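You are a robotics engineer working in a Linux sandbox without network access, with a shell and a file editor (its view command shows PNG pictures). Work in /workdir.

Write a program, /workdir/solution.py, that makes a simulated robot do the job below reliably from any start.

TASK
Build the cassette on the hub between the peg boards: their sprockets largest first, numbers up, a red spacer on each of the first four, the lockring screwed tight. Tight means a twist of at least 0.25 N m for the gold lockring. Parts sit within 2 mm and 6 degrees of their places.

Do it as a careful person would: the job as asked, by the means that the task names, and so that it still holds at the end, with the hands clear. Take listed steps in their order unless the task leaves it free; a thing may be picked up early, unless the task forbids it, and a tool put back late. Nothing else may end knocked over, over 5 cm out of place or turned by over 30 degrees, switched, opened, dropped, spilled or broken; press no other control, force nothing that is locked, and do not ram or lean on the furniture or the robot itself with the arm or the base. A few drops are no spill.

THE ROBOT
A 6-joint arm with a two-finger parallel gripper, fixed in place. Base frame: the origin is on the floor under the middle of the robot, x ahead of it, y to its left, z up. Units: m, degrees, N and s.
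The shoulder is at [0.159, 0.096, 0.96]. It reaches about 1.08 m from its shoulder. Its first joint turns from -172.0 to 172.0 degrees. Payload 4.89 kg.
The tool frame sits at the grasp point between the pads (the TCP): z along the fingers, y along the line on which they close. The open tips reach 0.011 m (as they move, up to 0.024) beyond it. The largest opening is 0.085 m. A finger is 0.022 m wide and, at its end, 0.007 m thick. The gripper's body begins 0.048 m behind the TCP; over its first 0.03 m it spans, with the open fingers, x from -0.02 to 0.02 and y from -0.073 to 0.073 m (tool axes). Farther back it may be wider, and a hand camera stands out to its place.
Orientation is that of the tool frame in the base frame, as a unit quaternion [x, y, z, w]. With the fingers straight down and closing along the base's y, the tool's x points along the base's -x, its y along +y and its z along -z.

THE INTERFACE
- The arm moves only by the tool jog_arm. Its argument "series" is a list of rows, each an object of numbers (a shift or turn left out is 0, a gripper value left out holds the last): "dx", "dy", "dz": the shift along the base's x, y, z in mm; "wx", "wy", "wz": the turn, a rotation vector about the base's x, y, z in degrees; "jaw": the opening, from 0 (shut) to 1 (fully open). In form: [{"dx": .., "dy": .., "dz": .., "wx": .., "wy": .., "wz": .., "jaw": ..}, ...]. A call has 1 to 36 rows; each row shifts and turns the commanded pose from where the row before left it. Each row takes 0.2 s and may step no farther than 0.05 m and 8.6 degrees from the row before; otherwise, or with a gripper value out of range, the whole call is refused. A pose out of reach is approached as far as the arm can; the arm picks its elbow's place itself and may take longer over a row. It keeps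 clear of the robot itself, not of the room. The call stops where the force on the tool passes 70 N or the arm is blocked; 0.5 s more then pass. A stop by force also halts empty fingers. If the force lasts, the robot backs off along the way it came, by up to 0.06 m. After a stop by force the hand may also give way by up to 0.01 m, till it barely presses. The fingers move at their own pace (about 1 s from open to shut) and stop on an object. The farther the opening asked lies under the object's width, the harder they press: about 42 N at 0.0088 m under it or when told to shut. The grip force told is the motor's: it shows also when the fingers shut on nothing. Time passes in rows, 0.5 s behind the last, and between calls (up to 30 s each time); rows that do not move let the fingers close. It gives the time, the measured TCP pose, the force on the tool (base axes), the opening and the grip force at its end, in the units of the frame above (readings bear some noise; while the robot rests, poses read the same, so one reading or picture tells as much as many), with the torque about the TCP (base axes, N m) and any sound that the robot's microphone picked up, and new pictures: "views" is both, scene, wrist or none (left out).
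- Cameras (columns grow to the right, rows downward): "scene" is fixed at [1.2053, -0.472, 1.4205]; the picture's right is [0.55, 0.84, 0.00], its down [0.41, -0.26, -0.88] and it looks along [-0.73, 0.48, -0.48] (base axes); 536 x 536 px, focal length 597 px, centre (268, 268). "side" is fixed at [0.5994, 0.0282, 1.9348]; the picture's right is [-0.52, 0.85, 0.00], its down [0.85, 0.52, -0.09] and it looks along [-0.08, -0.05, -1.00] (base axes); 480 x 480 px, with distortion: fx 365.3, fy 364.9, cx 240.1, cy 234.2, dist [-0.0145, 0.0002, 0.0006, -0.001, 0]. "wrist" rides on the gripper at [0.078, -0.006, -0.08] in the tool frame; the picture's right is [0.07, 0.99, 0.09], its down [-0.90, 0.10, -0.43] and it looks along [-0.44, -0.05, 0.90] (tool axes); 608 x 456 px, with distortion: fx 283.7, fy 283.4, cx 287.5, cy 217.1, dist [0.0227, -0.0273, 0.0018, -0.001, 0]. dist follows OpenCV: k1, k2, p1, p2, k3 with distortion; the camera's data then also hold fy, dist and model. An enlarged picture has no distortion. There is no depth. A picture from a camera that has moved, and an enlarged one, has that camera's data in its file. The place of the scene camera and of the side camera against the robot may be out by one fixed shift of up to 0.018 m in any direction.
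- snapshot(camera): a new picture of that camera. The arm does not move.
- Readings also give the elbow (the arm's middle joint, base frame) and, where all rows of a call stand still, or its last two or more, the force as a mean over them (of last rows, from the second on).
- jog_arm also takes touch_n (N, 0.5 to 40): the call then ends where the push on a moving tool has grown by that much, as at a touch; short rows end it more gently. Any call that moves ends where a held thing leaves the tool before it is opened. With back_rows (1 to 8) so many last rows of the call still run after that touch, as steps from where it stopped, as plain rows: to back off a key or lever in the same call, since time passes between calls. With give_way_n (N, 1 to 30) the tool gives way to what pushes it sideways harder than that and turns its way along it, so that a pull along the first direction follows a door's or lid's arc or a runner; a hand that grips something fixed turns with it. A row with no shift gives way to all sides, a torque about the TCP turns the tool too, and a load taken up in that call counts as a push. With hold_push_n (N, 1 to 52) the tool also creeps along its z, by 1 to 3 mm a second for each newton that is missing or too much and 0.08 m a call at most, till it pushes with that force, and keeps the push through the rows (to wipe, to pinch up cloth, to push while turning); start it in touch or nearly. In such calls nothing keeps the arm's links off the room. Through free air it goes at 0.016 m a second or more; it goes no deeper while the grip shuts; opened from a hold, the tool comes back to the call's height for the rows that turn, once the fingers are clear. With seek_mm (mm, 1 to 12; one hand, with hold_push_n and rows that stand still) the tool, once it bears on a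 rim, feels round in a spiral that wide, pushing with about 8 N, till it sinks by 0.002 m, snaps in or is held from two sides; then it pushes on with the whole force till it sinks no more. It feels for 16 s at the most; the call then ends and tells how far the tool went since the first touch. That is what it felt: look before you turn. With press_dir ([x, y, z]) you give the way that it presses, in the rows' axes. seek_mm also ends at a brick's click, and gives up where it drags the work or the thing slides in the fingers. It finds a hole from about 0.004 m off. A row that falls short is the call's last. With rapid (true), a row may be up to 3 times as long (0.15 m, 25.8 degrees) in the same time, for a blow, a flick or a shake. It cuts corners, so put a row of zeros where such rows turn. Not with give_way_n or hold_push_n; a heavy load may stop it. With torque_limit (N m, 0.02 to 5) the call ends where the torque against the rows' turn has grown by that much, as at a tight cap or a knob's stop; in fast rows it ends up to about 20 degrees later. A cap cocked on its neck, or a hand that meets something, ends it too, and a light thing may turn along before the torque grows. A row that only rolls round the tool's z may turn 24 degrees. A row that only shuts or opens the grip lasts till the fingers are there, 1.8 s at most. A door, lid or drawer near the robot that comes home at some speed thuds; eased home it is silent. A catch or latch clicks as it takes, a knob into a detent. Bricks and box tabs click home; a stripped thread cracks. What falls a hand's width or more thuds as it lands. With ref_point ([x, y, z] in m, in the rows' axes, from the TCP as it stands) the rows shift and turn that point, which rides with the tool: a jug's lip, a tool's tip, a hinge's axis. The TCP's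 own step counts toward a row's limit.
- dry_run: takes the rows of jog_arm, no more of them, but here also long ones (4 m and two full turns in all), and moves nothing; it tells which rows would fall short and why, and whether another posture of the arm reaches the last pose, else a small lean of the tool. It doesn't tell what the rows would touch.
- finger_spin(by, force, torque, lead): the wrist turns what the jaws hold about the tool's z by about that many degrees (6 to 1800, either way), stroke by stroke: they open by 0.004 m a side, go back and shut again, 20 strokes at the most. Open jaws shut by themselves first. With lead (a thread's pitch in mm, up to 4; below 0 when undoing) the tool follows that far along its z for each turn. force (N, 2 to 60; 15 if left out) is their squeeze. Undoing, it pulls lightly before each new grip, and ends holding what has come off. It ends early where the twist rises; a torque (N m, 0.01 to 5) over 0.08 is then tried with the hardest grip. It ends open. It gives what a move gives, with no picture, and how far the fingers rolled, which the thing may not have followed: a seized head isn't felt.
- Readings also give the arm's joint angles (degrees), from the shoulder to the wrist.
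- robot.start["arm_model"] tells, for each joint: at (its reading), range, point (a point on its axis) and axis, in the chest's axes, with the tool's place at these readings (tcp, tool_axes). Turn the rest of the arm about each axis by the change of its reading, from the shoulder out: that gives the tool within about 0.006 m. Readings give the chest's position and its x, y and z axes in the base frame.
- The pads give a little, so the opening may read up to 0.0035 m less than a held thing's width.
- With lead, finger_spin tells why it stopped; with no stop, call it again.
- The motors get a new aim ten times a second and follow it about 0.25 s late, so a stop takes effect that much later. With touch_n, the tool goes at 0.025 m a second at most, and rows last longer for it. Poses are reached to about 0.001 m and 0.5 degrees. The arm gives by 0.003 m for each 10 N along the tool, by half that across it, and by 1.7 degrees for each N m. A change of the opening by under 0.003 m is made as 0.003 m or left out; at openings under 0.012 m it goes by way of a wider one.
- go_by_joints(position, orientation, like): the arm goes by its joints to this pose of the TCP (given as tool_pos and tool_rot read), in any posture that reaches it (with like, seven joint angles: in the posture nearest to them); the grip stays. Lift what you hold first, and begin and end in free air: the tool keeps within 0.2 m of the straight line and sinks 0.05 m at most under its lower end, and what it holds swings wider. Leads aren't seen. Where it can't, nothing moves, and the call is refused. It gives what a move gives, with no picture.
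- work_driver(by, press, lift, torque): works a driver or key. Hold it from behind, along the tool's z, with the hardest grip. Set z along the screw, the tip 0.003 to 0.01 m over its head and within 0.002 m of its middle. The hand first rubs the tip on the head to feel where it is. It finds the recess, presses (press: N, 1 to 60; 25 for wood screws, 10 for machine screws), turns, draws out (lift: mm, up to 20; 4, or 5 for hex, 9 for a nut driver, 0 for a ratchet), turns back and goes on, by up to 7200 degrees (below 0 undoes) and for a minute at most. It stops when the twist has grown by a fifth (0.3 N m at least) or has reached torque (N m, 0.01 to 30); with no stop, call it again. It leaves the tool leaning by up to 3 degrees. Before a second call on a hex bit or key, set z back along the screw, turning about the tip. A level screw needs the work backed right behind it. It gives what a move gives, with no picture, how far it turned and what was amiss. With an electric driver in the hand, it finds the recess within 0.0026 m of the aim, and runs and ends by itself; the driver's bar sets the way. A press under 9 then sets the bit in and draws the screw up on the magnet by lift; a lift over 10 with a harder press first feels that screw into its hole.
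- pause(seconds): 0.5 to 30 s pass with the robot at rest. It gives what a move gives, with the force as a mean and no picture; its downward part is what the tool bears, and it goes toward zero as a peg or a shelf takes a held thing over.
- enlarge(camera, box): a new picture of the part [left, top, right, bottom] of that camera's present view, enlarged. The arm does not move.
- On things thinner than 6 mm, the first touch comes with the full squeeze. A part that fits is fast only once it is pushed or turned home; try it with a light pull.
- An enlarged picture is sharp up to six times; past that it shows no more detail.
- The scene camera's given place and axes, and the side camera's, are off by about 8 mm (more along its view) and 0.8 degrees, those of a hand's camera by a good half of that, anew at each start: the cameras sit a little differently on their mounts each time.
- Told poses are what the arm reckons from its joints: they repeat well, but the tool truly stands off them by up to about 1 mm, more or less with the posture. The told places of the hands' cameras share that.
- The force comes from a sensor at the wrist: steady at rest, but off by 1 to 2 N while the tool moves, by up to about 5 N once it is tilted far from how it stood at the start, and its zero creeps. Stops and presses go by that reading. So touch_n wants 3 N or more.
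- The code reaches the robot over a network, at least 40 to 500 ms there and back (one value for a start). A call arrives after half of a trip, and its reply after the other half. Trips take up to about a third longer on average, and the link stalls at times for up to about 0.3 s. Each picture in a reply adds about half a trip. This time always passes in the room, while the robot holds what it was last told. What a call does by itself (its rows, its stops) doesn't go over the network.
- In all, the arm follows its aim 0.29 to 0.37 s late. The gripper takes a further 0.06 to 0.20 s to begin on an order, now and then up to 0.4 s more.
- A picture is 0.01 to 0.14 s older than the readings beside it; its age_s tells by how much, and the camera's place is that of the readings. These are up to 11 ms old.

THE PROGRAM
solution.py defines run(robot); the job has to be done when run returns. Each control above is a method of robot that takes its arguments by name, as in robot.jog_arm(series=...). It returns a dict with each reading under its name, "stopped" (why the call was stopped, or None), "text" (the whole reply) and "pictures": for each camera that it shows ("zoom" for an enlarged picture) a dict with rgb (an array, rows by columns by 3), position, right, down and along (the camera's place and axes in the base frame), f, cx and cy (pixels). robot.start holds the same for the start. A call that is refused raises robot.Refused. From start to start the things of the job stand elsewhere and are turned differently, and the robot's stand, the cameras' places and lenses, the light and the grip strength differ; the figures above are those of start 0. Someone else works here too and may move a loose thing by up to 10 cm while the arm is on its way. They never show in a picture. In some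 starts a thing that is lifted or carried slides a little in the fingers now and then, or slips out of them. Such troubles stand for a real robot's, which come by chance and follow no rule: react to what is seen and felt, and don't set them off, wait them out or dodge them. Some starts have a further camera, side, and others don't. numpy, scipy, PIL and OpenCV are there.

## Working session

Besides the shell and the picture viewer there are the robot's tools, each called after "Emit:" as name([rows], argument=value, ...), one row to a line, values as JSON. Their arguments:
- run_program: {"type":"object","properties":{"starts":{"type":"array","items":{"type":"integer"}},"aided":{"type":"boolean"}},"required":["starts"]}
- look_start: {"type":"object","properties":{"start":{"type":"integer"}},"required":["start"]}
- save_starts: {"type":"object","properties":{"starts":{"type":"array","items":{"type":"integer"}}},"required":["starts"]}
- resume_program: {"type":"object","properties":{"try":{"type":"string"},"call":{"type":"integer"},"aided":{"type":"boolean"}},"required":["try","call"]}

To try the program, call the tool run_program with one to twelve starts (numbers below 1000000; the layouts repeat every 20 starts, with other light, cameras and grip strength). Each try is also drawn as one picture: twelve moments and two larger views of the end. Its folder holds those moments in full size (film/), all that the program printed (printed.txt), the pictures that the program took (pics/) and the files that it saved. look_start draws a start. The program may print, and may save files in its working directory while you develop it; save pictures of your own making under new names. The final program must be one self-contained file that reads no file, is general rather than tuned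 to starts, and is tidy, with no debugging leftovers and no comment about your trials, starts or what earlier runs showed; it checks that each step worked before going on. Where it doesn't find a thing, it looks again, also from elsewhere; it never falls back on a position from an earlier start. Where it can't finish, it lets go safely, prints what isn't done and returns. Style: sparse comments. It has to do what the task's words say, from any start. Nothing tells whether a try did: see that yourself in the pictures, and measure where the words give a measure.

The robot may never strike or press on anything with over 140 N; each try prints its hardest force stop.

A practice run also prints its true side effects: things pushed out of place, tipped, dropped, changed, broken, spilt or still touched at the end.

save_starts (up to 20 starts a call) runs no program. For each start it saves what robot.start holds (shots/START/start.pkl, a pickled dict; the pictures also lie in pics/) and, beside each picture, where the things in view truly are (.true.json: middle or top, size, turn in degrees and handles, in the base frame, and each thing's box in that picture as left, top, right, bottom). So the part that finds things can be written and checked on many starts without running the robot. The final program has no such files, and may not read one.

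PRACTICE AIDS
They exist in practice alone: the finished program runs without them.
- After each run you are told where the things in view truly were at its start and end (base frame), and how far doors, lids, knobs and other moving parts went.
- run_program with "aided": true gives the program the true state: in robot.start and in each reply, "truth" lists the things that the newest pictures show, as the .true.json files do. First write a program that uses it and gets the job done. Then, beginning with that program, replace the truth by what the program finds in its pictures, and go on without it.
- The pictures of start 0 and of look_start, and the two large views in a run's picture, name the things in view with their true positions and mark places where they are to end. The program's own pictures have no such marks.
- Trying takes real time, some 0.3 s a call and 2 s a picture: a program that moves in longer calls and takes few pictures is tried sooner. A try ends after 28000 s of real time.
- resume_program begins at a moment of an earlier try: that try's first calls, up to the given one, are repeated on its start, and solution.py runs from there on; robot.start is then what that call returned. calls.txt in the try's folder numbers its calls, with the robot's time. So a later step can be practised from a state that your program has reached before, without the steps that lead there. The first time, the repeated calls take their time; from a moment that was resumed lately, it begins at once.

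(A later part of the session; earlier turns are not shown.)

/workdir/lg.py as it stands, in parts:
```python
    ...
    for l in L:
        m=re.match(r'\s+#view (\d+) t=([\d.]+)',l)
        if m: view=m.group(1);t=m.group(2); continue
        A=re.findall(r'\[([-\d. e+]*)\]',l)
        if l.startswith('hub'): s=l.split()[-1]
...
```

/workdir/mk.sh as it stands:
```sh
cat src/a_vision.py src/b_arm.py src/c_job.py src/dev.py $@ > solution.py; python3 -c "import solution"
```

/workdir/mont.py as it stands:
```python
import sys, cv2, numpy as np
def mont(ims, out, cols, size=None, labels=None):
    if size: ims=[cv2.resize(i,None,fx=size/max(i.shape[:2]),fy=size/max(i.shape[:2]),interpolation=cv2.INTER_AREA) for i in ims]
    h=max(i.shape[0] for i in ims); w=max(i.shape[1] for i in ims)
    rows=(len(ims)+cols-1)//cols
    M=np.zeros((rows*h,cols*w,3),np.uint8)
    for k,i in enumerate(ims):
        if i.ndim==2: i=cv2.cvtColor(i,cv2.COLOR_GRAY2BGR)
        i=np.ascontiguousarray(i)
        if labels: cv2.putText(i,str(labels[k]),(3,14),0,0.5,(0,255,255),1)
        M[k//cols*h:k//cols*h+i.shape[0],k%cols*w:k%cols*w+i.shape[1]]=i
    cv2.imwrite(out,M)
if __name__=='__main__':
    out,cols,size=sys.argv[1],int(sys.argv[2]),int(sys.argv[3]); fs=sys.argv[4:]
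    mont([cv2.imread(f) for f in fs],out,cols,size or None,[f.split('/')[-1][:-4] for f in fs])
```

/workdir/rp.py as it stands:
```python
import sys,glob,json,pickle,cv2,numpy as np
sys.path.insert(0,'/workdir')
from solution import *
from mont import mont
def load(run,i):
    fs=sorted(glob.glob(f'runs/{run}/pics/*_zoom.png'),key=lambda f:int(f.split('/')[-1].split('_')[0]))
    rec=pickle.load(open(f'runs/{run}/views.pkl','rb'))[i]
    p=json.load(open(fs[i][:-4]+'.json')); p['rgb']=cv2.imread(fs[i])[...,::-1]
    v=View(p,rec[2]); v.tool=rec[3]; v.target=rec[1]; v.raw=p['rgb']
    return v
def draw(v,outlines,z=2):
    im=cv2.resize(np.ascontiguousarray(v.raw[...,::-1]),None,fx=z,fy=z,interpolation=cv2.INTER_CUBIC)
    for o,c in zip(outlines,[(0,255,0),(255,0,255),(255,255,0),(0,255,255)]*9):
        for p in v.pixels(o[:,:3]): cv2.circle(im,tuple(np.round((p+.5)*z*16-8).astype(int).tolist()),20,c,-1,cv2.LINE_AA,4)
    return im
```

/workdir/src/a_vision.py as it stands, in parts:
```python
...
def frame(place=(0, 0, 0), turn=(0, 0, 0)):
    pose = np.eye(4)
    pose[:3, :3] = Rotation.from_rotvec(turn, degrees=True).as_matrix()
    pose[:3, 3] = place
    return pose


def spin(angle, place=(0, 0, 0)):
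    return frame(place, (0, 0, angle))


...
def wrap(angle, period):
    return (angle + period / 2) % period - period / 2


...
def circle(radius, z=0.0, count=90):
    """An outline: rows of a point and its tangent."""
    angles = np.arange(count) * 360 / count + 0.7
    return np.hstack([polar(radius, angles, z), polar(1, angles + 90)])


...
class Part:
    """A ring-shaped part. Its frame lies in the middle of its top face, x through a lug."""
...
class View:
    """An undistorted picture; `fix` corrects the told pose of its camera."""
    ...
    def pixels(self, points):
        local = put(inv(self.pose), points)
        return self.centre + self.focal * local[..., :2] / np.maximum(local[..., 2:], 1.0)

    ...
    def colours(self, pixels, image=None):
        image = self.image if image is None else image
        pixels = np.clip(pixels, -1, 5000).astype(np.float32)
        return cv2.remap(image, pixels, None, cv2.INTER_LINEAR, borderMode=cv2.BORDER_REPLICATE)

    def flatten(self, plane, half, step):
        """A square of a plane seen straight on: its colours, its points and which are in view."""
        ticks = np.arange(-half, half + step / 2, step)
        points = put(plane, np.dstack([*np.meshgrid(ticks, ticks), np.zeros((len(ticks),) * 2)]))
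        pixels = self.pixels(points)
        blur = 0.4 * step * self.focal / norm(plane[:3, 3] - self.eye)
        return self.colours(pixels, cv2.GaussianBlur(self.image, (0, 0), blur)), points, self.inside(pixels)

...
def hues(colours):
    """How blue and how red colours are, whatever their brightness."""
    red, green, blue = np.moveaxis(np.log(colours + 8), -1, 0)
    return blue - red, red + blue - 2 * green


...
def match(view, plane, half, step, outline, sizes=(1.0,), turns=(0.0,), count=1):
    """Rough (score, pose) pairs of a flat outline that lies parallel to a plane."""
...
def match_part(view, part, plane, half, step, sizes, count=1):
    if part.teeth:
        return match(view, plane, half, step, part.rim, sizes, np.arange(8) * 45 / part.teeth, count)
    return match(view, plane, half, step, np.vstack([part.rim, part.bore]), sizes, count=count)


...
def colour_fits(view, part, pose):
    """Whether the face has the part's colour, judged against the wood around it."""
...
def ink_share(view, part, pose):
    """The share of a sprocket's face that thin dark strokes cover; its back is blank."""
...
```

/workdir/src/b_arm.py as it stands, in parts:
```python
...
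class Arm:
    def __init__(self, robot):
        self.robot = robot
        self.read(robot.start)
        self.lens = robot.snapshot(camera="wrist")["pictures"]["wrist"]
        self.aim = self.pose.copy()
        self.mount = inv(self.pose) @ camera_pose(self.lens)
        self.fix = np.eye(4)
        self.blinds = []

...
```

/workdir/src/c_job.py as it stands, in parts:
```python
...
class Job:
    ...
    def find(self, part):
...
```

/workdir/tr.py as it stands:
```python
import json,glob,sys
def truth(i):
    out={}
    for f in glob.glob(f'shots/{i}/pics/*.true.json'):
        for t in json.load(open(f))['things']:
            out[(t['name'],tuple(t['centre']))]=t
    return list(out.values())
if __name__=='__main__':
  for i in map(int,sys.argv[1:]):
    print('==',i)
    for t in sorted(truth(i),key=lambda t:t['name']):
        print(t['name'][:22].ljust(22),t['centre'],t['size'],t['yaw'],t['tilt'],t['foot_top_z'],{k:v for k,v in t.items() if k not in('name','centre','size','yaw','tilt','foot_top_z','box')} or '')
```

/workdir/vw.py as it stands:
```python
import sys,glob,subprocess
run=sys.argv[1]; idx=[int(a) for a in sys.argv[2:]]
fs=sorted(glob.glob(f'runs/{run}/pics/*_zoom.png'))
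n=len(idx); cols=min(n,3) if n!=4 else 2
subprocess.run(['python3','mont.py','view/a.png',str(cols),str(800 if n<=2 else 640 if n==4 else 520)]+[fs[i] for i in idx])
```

Emit:
resume_program(try="009_start13", call=267, aided=true)

```text
start 13: the program ran to its end; ended at 711 s after 74 calls; force stops 0; side effects: the hand isn't clear of cassette cog11; picture: runs/010_start13/film.png
truly, at the start (base frame, m): twenty-one tooth sprocket middle [0.605, 0.172, 0.934], turned 117.0 degrees; red cassette spacer middle [0.508, 0.085, 0.908], turned 98.0 degrees; nineteen tooth sprocket middle [0.56, -0.425, 0.934], turned 58.0 degrees; red cassette spacer middle [0.516, 0.005, 0.908], turned 78.0 degrees; seventeen tooth sprocket middle [0.618, 0.048, 0.907], turned 76.0 degrees; red cassette spacer middle [0.461, -0.387, 0.908], turned -122.0 degrees; fifteen tooth sprocket middle [0.611, -0.307, 0.907], turned -124.0 degrees; red cassette spacer middle [0.492, -0.309, 0.908], turned -119.0 degrees; thirteen tooth sprocket middle [0.499, 0.159, 0.907], turned 74.0 degrees; eleven tooth sprocket middle [0.516, -0.245, 0.909], turned 94.0 degrees; gold lockring middle [0.481, -0.127, 0.894], turned -40.0 degrees; peg board middle [0.559, 0.091, 0.912], turned -83.0 degrees; rim gauge arm middle [0.806, 0.149, 1.024], turned to 60.0 degrees (shut 0.0, open 60.0); greasy cog middle [0.753, 0.002, 0.891], turned 178.0 degrees; greasy cog middle [0.749, -0.098, 0.891], turned -162.0 degrees; bare wheel middle [0.941, 0.236, 1.225], turned to -0.0 degrees (shut 0.0, open 360.0)
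truly, at the end (base frame, m): twenty-one tooth sprocket middle [0.577, -0.151, 0.963], turned 108.0 degrees; red cassette spacer middle [0.577, -0.152, 0.976], turned 106.0 degrees; nineteen tooth sprocket middle [0.577, -0.152, 0.968], turned 27.0 degrees; red cassette spacer middle [0.577, -0.152, 0.981], turned 75.0 degrees; seventeen tooth sprocket middle [0.577, -0.152, 0.973], turned 68.0 degrees; red cassette spacer middle [0.577, -0.152, 0.97], turned -123.0 degrees; fifteen tooth sprocket middle [0.577, -0.152, 0.978], turned -133.0 degrees; red cassette spacer middle [0.577, -0.152, 0.965], turned -117.0 degrees; thirteen tooth sprocket middle [0.577, -0.151, 0.983], turned 68.0 degrees; eleven tooth sprocket middle [0.577, -0.151, 0.987], turned 107.0 degrees; gold lockring middle [0.577, -0.152, 0.992], turned 176.0 degrees; greasy cog middle [0.749, -0.098, 0.891], turned -162.0 degrees; greasy chain middle [0.745, -0.228, 0.893], turned 178.0 degrees; peg board middle [0.538, -0.337, 0.912], turned -112.0 degrees; greasy cog middle [0.753, 0.002, 0.891], turned 178.0 degrees; peg board middle [0.559, 0.09, 0.912], turned -84.0 degrees
truly, parts that move: rim gauge arm turns from 0 (shut) to 60 (open) degrees: 60 at the start, 60 to 60 on the way, 60 at the end; bare wheel turns from 0 (shut) to 360 (open) degrees: -0 at the start, -0 to -0 on the way, -0 at the end
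[-0.03, 0.01, 0.03] [0.4, 0.2, 0.6] [(0.995, -43.0)]
fingers rolled: 1080.0 | strokes: 7 148.1 [0.08, 0.02, -0.01] 621.4 [(0.992, -44.0)]
fingers rolled: 126.0 | strokes: 3 | stopped: the twist at the wrist rose to the torque asked for 53.8 [0.05, -0.03, -0.02] 648.2 [(0.992, 175.0)]
back -39.3 [-0.04, -0.02, -0.01] [-0.1, 0.3, 0.0] [(0.992, 175.0)]
shut -39.4 [0.07, -0.05, 0.01] [-0.7, 2.8, 0.5] 20.8 [(0.992, 175.0)]
0 -37.2 0.39 0.2 [(0.992, 175.0)] 0.27
1 -33.9 0.31 -0.3 [(0.992, 175.0)] 0.24
2 -30.8 0.28 0.2 [(0.992, 175.0)] 0.25
3 -28.1 0.22 0.2 [(0.992, 175.0)] 0.21
4 -18.6 0.08 0.3 [(0.992, 175.0)] 0.06
5 -10.2 0.26 0.0 [(0.992, 175.0)] 0.24
6 -1.2 0.26 0.1 [(0.992, 175.0)] 0.21
7 8.1 0.13 0.3 [(0.992, 175.0)] 0.04
8 17.3 0.11 0.0 [(0.992, 175.0)] 0.01
9 25.7 0.31 0.3 [(0.992, 175.0)] 0.28
10 34.9 0.2 -0.2 [(0.992, 175.0)] 0.15
11 44.0 0.01 -0.1 [(0.992, 175.0)] -0.03
12 52.4 0.36 -0.1 [(0.992, 175.0)] 0.26
13 61.8 0.22 -0.3 [(0.992, 175.0)] 0.13
14 70.7 0.1 0.1 [(0.992, 175.0)] 0.06
15 79.3 0.31 0.1 [(0.992, 175.0)] 0.26
0 78.4 -0.24 -0.2 [(0.992, 175.0)]
1 76.7 -0.39 0.1 [(0.992, 175.0)]
2 74.7 -0.44 0.3 [(0.992, 176.0)]
3 72.7 -0.37 0.1 [(0.992, 176.0)]
4 70.6 -0.35 -0.1 [(0.992, 176.0)]
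5 68.6 -0.31 -0.1 [(0.992, 176.0)]
6 66.5 -0.29 -0.1 [(0.992, 176.0)]
7 64.3 -0.27 -0.1 [(0.992, 176.0)]
open [0.01, 0.0, -0.03]
```

```bash
cd /workdir && cat > solution.py <<'EOF'
def run(robot):
    def ring():
        r = robot.snapshot(camera="wrist")
        return [(t['centre'][2], t['yaw']) for t in r.get('truth', []) if 'lockring' in t['name']]
    for _ in range(2):
        r = robot.finger_spin(by=1800, force=30, torque=0.33, lead=1.0)
        print(r['text'][r['text'].find('fingers rolled'):].replace('\n', ' | '), r['joint angles'][-1], r['torque'], r['time_s'], ring())
        if r['stopped']: break
    j = r['joint angles'][-1]
    r = robot.jog_arm(series=[{'wz': (j - 80) / 12}] * 12 + [{'dx': 0}] * 2)
    r = robot.jog_arm(series=[{'jaw': 0}] + [{'dx': 0}] * 2)
    print('shut', r['joint angles'][-1], r['torque'], r['contact_force'], r['grasp_force'], ring())
    out = []
    for k in range(10):
        r = robot.jog_arm(series=[{'wz': 1.2}])
        out.append((r['torque'][2], ring()[0][1]))
    print(out)
    r = robot.jog_arm(series=[{'jaw': 0.6}] + [{'dx': 0}] * 2)
EOF
```

```text
(no output)
```

Emit:
resume_program(try="009_start13", call=267, aided=true)

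```text
start 13: the program ran to its end; ended at 702 s after 28 calls; force stops 0; side effects: the hand isn't clear of cassette cog11; picture: runs/011_start13/film.png
truly, at the start (base frame, m): twenty-one tooth sprocket middle [0.605, 0.172, 0.934], turned 117.0 degrees; red cassette spacer middle [0.508, 0.085, 0.908], turned 98.0 degrees; nineteen tooth sprocket middle [0.56, -0.425, 0.934], turned 58.0 degrees; red cassette spacer middle [0.516, 0.005, 0.908], turned 78.0 degrees; seventeen tooth sprocket middle [0.618, 0.048, 0.907], turned 76.0 degrees; red cassette spacer middle [0.461, -0.387, 0.908], turned -122.0 degrees; fifteen tooth sprocket middle [0.611, -0.307, 0.907], turned -124.0 degrees; red cassette spacer middle [0.492, -0.309, 0.908], turned -119.0 degrees; thirteen tooth sprocket middle [0.499, 0.159, 0.907], turned 74.0 degrees; eleven tooth sprocket middle [0.516, -0.245, 0.909], turned 94.0 degrees; gold lockring middle [0.481, -0.127, 0.894], turned -40.0 degrees; peg board middle [0.559, 0.091, 0.912], turned -83.0 degrees; rim gauge arm middle [0.806, 0.149, 1.024], turned to 60.0 degrees (shut 0.0, open 60.0); greasy cog middle [0.753, 0.002, 0.891], turned 178.0 degrees; greasy cog middle [0.749, -0.098, 0.891], turned -162.0 degrees; bare wheel middle [0.941, 0.236, 1.225], turned to -0.0 degrees (shut 0.0, open 360.0)
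truly, at the end (base frame, m): twenty-one tooth sprocket middle [0.577, -0.151, 0.963], turned 108.0 degrees; nineteen tooth sprocket middle [0.577, -0.152, 0.968], turned 27.0 degrees; seventeen tooth sprocket middle [0.577, -0.152, 0.973], turned 68.0 degrees; fifteen tooth sprocket middle [0.577, -0.152, 0.978], turned -133.0 degrees; thirteen tooth sprocket middle [0.577, -0.151, 0.983], turned 68.0 degrees; eleven tooth sprocket middle [0.577, -0.151, 0.987], turned 108.0 degrees; gold lockring middle [0.577, -0.152, 0.992], turned 175.0 degrees; greasy cog middle [0.749, -0.098, 0.891], turned -162.0 degrees; greasy chain middle [0.745, -0.228, 0.893], turned 178.0 degrees; peg board middle [0.538, -0.337, 0.912], turned -112.0 degrees; greasy cog middle [0.753, 0.002, 0.891], turned 178.0 degrees; peg board middle [0.559, 0.09, 0.912], turned -84.0 degrees; bare chain middle [0.738, -0.398, 0.893], turned 68.0 degrees; ultrasonic bath start key middle [0.936, -0.16, 0.913], slid to -0.0 (shut 0.0, open 0.003); water jug middle [0.919, -0.308, 0.95], turned 18.0 degrees; rim gauge arm middle [0.806, 0.149, 1.024], turned to 60.0 degrees (shut 0.0, open 60.0)
truly, parts that move: rim gauge arm turns from 0 (shut) to 60 (open) degrees: 60 at the start, 60 to 60 on the way, 60 at the end; bare wheel turns from 0 (shut) to 360 (open) degrees: -0 at the start, -0 to -0 on the way, -0 at the end; ultrasonic bath start key slides from 0 (shut) to 3 (open) mm: -0 at the start, -0 to -0 on the way, -0 at the end
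fingers rolled: 1080.0 | strokes: 7 148.4 [0.06, -0.01, -0.02] 620.3 [(0.992, -44.0)]
fingers rolled: 361.0 | strokes: 7 | stopped: the twist at the wrist rose to the torque asked for -4.7 [0.03, -0.05, -0.02] 681.5 [(0.992, 174.0)]
shut 79.7 [-0.05, -0.1, 0.0] [0.3, -0.5, 0.0] 21.1 [(0.992, 174.0)]
[(-0.26, 174.0), (-0.37, 174.0), (-0.42, 174.0), (-0.42, 175.0), (-0.42, 175.0), (-0.37, 175.0), (-0.35, 175.0), (-0.33, 175.0), (-0.32, 175.0), (-0.31, 175.0)]
```

```bash
cd /workdir; sed -n '/view 62 /,/view 69 /p' runs/009_start10/log.txt | cut -c1-200; grep sightings runs/009_start6/log.txt | cut -c1-400
```

```text
   #view 62 t=421.6
 hand 0.84 [-0.12  0.    0.15] [ 0.02 -0.22  0.  ] w 40.30 vs hub [-0.31  0.09  0.47] 0.28 F [ 2.2  -0.73  2.54]
 down -4.16 [0.06 0.44 1.2 ] [ 2.9 -0.7  2.6]
   #view 63 t=427.9
spacer seen 0.87 [ 574.55 -244.87  979.2 ] off [-0.12  0.22  3.81] tilt 9.49 yaw 0.02 True
 seat [-0.12  0.22  3.81] 9.49 7.27
 grasp 19.75 depth 4.69 heading -30.00 tilt 9.49 ground 7.65
   #view 64 t=434.6
spacer seen 0.79 [ 574.25 -245.27  979.6 ] off [-0.3 -0.4  0.4] tilt 9.57 yaw 0.03 True
 at [ 0.65 -0.33 -0.58] [ 0.1 -0.6  0.4] room 7.70
 shut 40.30 expect 42.00 [0.38 0.26 0.63] 32.10
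   #view 65 t=447.8
 hand 0.82 [-0.97  0.13 -0.66] [0.69 0.08 0.09] w 40.30 vs hub [ 0.39  0.01 21.07] 0.52 F [ 0.66 -0.13 -0.02]
   #view 66 t=453.4
 hand 0.82 [-0.11  0.02  0.11] [ 0.01 -0.2  -0.  ] w 40.30 vs hub [-0.3  -0.02 -0.18] 0.21 F [ 0.6  -0.04  0.12]
 down -7.35 [ 0.17  0.35 -0.13] [ 0.4  0.3 -0.1]
   #view 67 t=459.9
spacer seen 0.86 [ 574.81 -244.93  975.17] off [ 0.14  0.16 -0.22] tilt 0.09 yaw 30.13 True
 seat [ 0.14  0.16 -0.22] 0.09 -2.62
DONE spacer
   #view 68 t=465.4
13T sprocket seen 0.75 [467.24  43.59 900.23] off [-0.24 -0.48  0.46] tilt 0.15 yaw -93.93 True
  lugs 0.73
 grasp 1.38 depth 7.48 heading 11.07 tilt 0.15 ground 7.65
   #view 69 t=471.1
sightings [('spa', 0.94, 634, -216, 907), ('loc', 0.89, 590, -124, 898), ('11T', 0.85, 629, -380, 925), ('19T', 0.57, 738, -375, 940), ('15T', 0.46, 737, -247, 907), ('13T', 0.46, 632, -378, 916), ('11T', 0.42, 644, -377, 916), ('13T', 0.35, 823, -192, 940), ('15T', 0.35, 640, -382, 907), ('11T', 0.35, 812, -192, 948)]
sightings [('spa', 0.94, 593, 81, 916), ('spa', 0.93, 581, 0, 907), ('17T', 0.83, 693, 20, 916), ('13T', 0.58, 600, 161, 907), ('21T', 0.56, 709, 149, 940), ('21T', 0.42, 834, -37, 916), ('17T', 0.4, 820, 57, 925), ('13T', 0.37, 688, 24, 907), ('13T', 0.37, 806, 54, 933), ('21T', 0.36, 843, 55, 907)]
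sightings [('spa', 0.96, 581, 2, 907), ('spa', 0.94, 595, 84, 907), ('spa', 0.92, 635, -219, 907)]
sightings []
sightings []
sightings [('spa', 0.93, 626, -297, 916)]
sightings [('spa', 0.44, 670, -86, 948)]
sightings []
sightings [('spa', 0.94, 629, -297, 907)]
```

```bash
cd /workdir; sh mk.sh; grep -B1 sightings runs/009_start6/log.txt | grep view | tr '\n' ' '; python3 vw.py 009_start6 12 19
```

```text
   #view 11 t=37.7    #view 17 t=60.1    #view 23 t=74.8    #view 61 t=374.1    #view 62 t=379.2    #view 63 t=391.1    #view 65 t=398.8    #view 67 t=406.5    #view 68 t=412.5 
```

View /workdir/view/a.png

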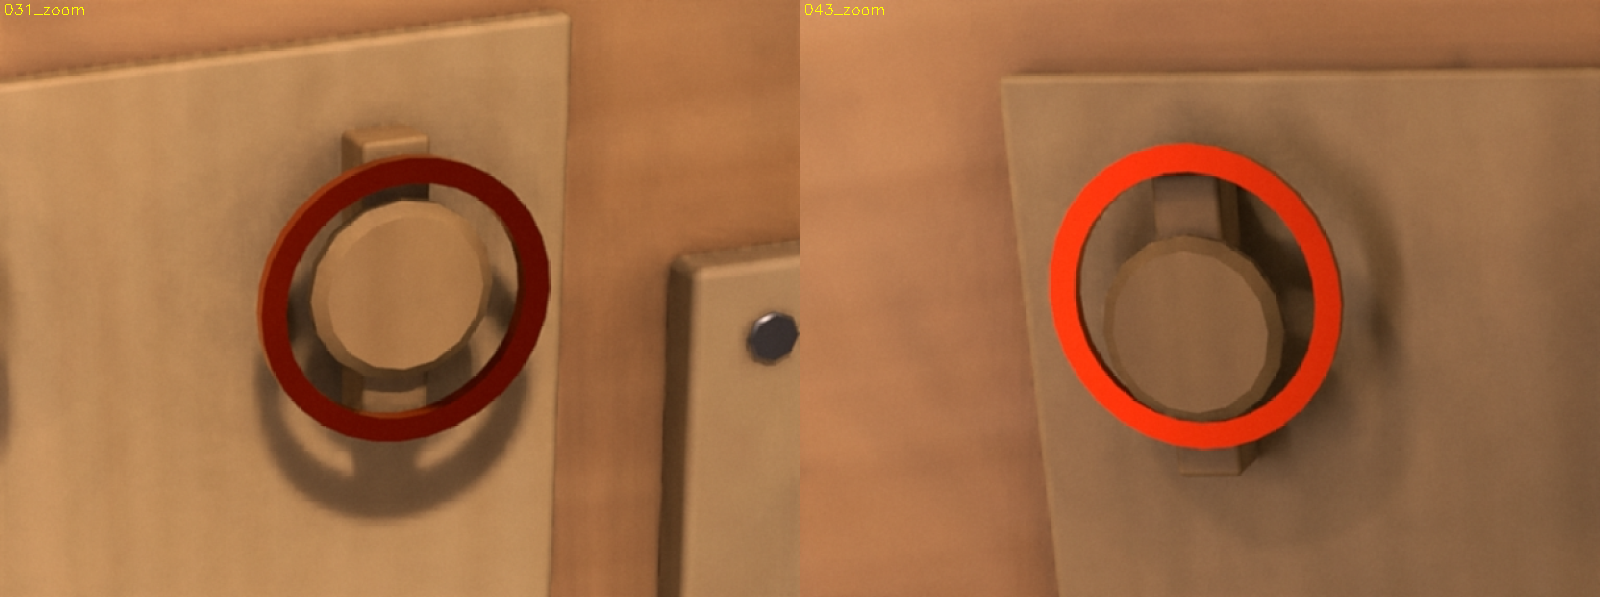

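```bash
cd /workdir; python3 vw.py 009_start6 11; OMP_NUM_THREADS=1 python3 -c "
from rp import *
v=load('009_start6',11); p=Part('spacer',1.0038)
for s,pose in match_part(v,p,frame((689,-300,912)),230,0.9,np.arange(0.93,1.13,0.027),5):
    face=np.median(v.colours(v.pixels(put(pose,p.face))[None])[0],axis=0)
    print(s,pose[:3,3],face,hues(face),colour_fits(v,p,pose))
"
```

```text
0.9330724477767944 [ 634.89 -216.32  906.63] [98.23 18.49  1.88] (-2.3747504, 0.40279198) True
0.9314917922019958 [ 626.44 -297.03  915.59] [163.09  39.35   8.04] (-2.3669782, 0.20211983) False
0.6219889521598816 [ 586.31 -142.79  932.14] [136.71  81.41  26.33] (-1.438767, -0.4757185) False
0.5187970399856567 [ 635.35 -386.86  897.17] [246.53 234.77 235.88] (-0.042770386, 0.051865578) False
0.5176560282707214 [ 771.33 -387.3   887.16] [104.49  80.71  67.48] (-0.39903164, 0.07610321) False
```

View /workdir/view/a.png

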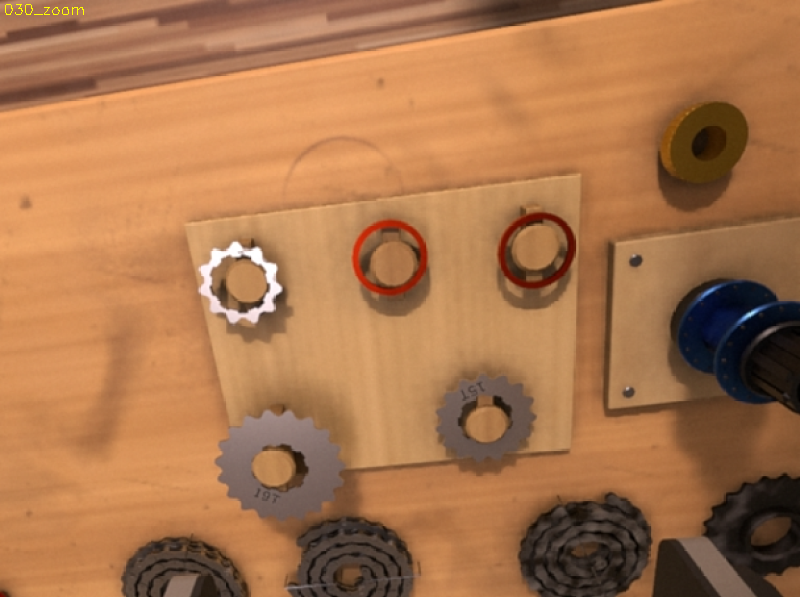

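```bash
cd /workdir; cat > t6.py <<'EOF'
from rp import *
import re,os
rows=[]
for d in sorted(glob.glob('runs/009*')+glob.glob('runs/008*')):
    run=d[5:]; view=None; hub=None
    for l in open(d+'/log.txt'):
        m=re.match(r'\s+#view (\d+)',l)
        if m: view=int(m.group(1)); continue
        A=re.findall(r'\[([-\d. e+]*)\]',l)
        if l.startswith('hub'): s=float(l.split()[-1]); hub=np.array(A[1].split(),float)
        m=re.match(r'(\d+T sprocket|spacer|lockring) seen ([\d.]+).*tilt ([\d.]+) yaw ([-\d.]+)',l)
        if m and float(m.group(2))>0.48 and float(m.group(3))<2:
            n=m.group(1); p=Part('sprocket',s,int(n[:2])) if 'T ' in n else Part(n,s)
            pose=spin(float(m.group(4)),np.array(A[0].split(),float)); v=load(run,view)
            face=np.median(v.colours(v.pixels(put(pose,p.face))[None])[0],axis=0)
            sample = v.image[::8, ::8].reshape(-1, 3)
            wood = np.median(sample[sample[:, 0] - sample[:, 2] >= np.median(sample[:, 0] - sample[:, 2])], axis=0)
            rows.append(dict(run=run,view=view,n=n[:3],s=s,pose=pose,onhub=norm(pose[:2,3]-hub[:2])<20,face=face,wood=wood,h=np.subtract(hues(face),hues(wood)),dist=norm(v.eye-pose[:3,3]),ink=ink_share(v,p,pose) if p.teeth else 0))
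pickle.dump(rows,open('t6.pkl','wb'))
EOF
OMP_NUM_THREADS=1 python3 t6.py; python3 - <<'EOF'
import pickle,numpy as np
np.set_printoptions(precision=2,suppress=True,linewidth=200)
R=pickle.load(open('/workdir/t6.pkl','rb'))
q=lambda a:np.percentile(a,[0,5,50,95,100])
for n in ('spa','loc','T'):
  for oh in (False,True):
    r=[x for x in R if n in x['n'] and x['onhub']==oh]
    h=np.array([x['h'] for x in r])
    print(n,oh,len(r),'blue',q(h[:,0]),'red',q(h[:,1]),'r-g',q((h[:,1]-h[:,0])/2),'g-b',q((-h[:,1]-h[:,0])/2))
for n in ('21T','19T','17T','15T','13T','11T'):
    for nm,f in (('far',lambda x:not x['onhub'] and x['dist']>290),('mid',lambda x:not x['onhub'] and 190<x['dist']<=290),('near',lambda x:not x['onhub'] and x['dist']<=190),('hub',lambda x:x['onhub'])):
        a=np.sort([100*x['ink'] for x in R if x['n']==n and f(x)]); print(n,nm,a[:4],a[-1:],end=' | ')
    print()
print([(x['run'],x['view'],x['n'],x['face'].round().tolist()) for x in R if 'T' in x['n'] and x['ink']<0.005])
EOF
```

```text
spa False 184 blue [-2.24 -1.89 -1.21 -0.38  0.27] red [0.19 0.5  1.26 2.02 2.13] r-g [0.14 0.65 1.32 1.5  1.59] g-b [-0.67 -0.59 -0.07  0.7   1.03]
spa True 60 blue [-1.61 -1.52 -0.99 -0.62 -0.55] red [0.43 0.62 1.09 1.73 1.91] r-g [0.79 0.91 1.12 1.27 1.29] g-b [-0.64 -0.56 -0.05  0.4   0.57]
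loc False 52 blue [-1.04 -0.98 -0.64  0.02  0.07] red [-0.96 -0.92 -0.56 -0.12 -0.09] r-g [-0.25 -0.08  0.04  0.09  0.13] g-b [0.01 0.07 0.59 0.95 0.97]
loc True 41 blue [-1.28 -1.16 -0.81 -0.67 -0.66] red [-1.   -0.96 -0.67 -0.46 -0.46] r-g [0.04 0.05 0.1  0.14 0.16] g-b [0.57 0.57 0.74 1.06 1.14]
T False 280 blue [0.27 0.37 0.48 0.63 0.81] red [-0.    0.07  0.15  0.27  0.34] r-g [-0.33 -0.22 -0.16 -0.11 -0.08] g-b [-0.54 -0.44 -0.32 -0.23 -0.17]
T True 90 blue [0.35 0.39 0.49 0.63 0.68] red [0.01 0.08 0.13 0.28 0.3 ] r-g [-0.25 -0.21 -0.17 -0.12 -0.11] g-b [-0.48 -0.45 -0.31 -0.23 -0.22]
21T far [0.94 1.35 1.36 1.37] [1.5] | 21T mid [1.37 1.38 1.38 1.39] [1.54] | 21T near [1.27 1.3  1.31 1.35] [1.51] | 21T hub [0.18 0.23 0.51 0.56] [4.59] | 
19T far [0.24 1.89 1.91 1.91] [2.57] | 19T mid [1.86 1.91 1.91 1.91] [2.07] | 19T near [1.73 1.8  1.81 1.82] [2.06] | 19T hub [0.31 0.53 1.42 1.44] [5.15] | 
17T far [2.18 2.26 2.3  2.3 ] [2.56] | 17T mid [2.26 2.27 2.28 2.3 ] [2.58] | 17T near [2.13 2.14 2.21 2.21] [2.44] | 17T hub [0.11 0.38 0.39 0.41] [4.99] | 
15T far [4.03 4.05 4.06 4.07] [4.59] | 15T mid [3.91 4.04 4.09 4.14] [4.42] | 15T near [3.6  3.71 3.82 3.86] [4.15] | 15T hub [2.18 2.18 2.42 2.57] [5.92] | 
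13T far [3.05 3.07 3.1  3.13] [3.65] | 13T mid [3.3  3.34 3.36 3.37] [3.72] | 13T near [2.79 2.83 2.88 2.89] [3.79] | 13T hub [2.24 2.64 2.92 2.95] [3.66] | 
11T far [0.57 0.69 0.82 0.82] [2.04] | 11T mid [0.51 0.82 1.09 1.13] [2.11] | 11T near [0.63 0.74 0.75 0.76] [1.65] | 11T hub [0.27 0.3  0.36 0.39] [1.34] | 
[('008_start1', 69, '17T', [127.0, 100.0, 83.0]), ('008_start3', 80, '11T', [96.0, 82.0, 65.0]), ('009_start10', 28, '21T', [94.0, 79.0, 75.0]), ('009_start10', 48, '17T', [99.0, 84.0, 77.0]), ('009_start10', 77, '11T', [94.0, 76.0, 67.0]), ('009_start12', 19, '19T', [63.0, 61.0, 62.0]), ('009_start13', 78, '11T', [92.0, 83.0, 69.0]), ('009_start18', 51, '17T', [89.0, 76.0, 64.0]), ('009_start19', 77, '11T', [90.0, 74.0, 61.0]), ('009_start4', 29, '21T', [100.0, 84.0, 73.0]), ('009_start4', 39, '19T', [89.0, 71.0, 63.0]), ('009_start4', 49, '17T', [98.0, 80.0, 70.0]), ('009_start5', 74, '11T', [123.0, 83.0, 64.0]), ('009_start6', 86, '11T', [96.0, 75.0, 63.0])]
```

```bash
cd /workdir; cat > t7.py <<'EOF'
from rp import *
R=pickle.load(open('t6.pkl','rb'))
r=sorted([x for x in R if x['n']=='11T' and not x['onhub'] and x['dist']<290],key=lambda x:x['ink'])
sel=r[:5]+r[-1:]+[x for x in R if (x['run'],x['view']) in [('009_start12',19),('009_start10',28)]]
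ims=[]
for x in sel:
    v=load(x['run'],x['view']); p=Part('sprocket',x['s'],int(x['n'][:2]))
    im=v.flatten(x['pose'],p.radius+1,0.12)[0]
    ims.append(cv2.resize(np.clip(im[::-1,:,::-1]*1.4,0,255).astype(np.uint8),(380,380)))
cv2.imwrite('view/a.png',np.vstack([np.hstack(ims[:4]),np.hstack(ims[4:])]))
EOF
OMP_NUM_THREADS=1 python3 t7.py
```

```text
(no output)
```

View /workdir/view/a.png

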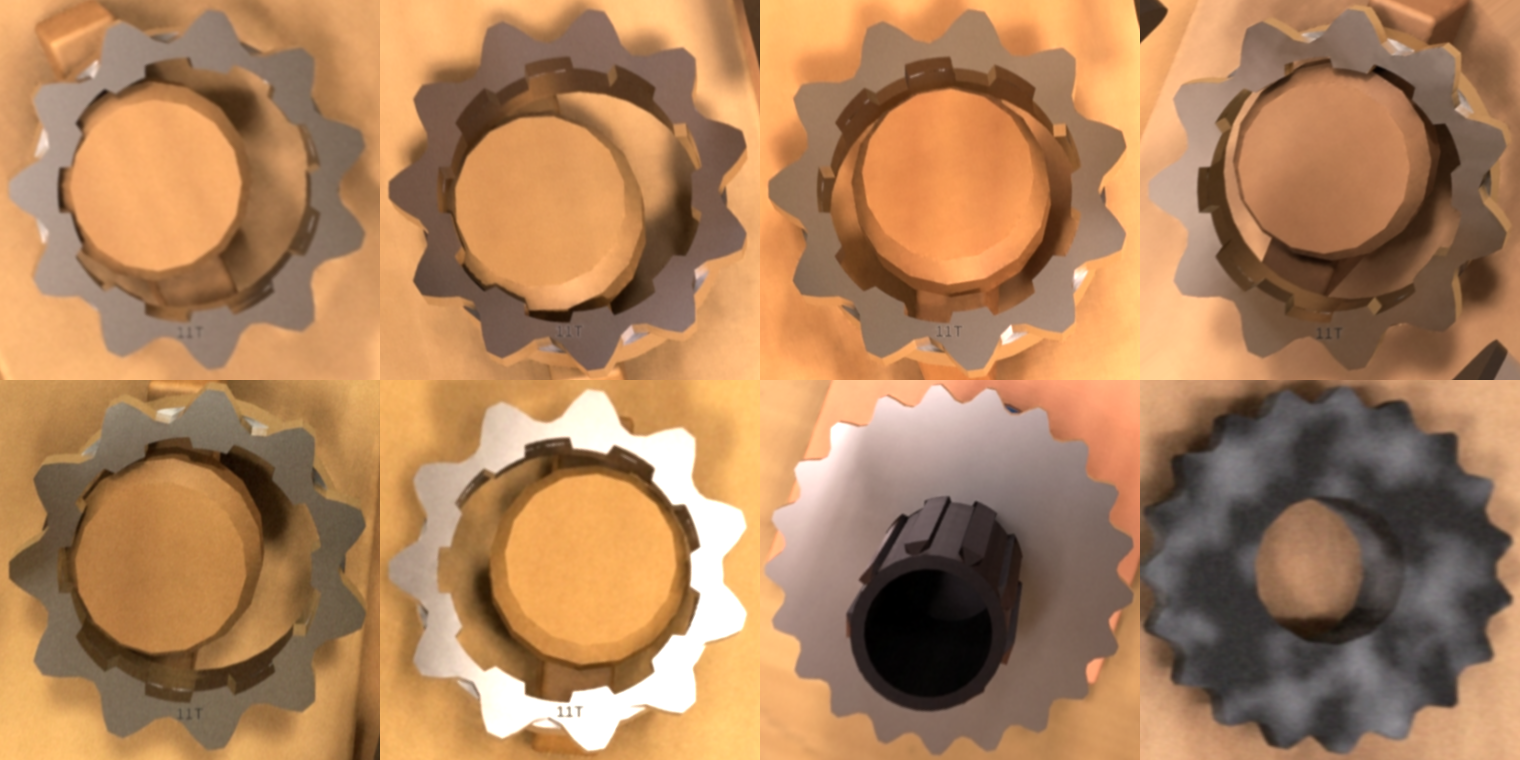

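```bash
cd /workdir; cat > t8.py <<'EOF'
from rp import *
from tr import truth
ims=[]
for i in range(40):
    s=pickle.load(open(f'shots/{i}/start.pkl','rb'))
    if 'side' not in s['pictures']: continue
    T=truth(i); P=np.array([t['centre'] for t in T if 'sprocket' in t['name'] or 'spacer' in t['name']])*1000
    if len(P)<10: continue
    c=P.mean(0); d=np.linalg.svd((P-c)[:,:2])[2][0]; yaw=wrap(np.degrees(np.arctan2(d[1],d[0]))-90,180)
    v=View(s['pictures']['side'],np.eye(4))
    im,_,seen=v.flatten(spin(yaw+90,(*c[:2],c[2]-28)),640,2.5)
    im=(im*seen[...,None])[110:370,::-1,::-1].clip(0,255).astype(np.uint8).copy()
    cv2.putText(im,f'{i} yaw{yaw:.0f}',(5,15),0,.5,(0,255,255),1)
    for sy in(-1,1): cv2.circle(im,(256+sy*172,146+8),26,(0,255,0),1)
    ims.append(im)
    if len(ims)==12: break
while len(ims)%3: ims.append(ims[0]*0)
cv2.imwrite('view/a.png',np.vstack([np.hstack(ims[k:k+3]) for k in range(0,len(ims),3)]))
EOF
OMP_NUM_THREADS=1 python3 t8.py
```

```text
(no output)
```

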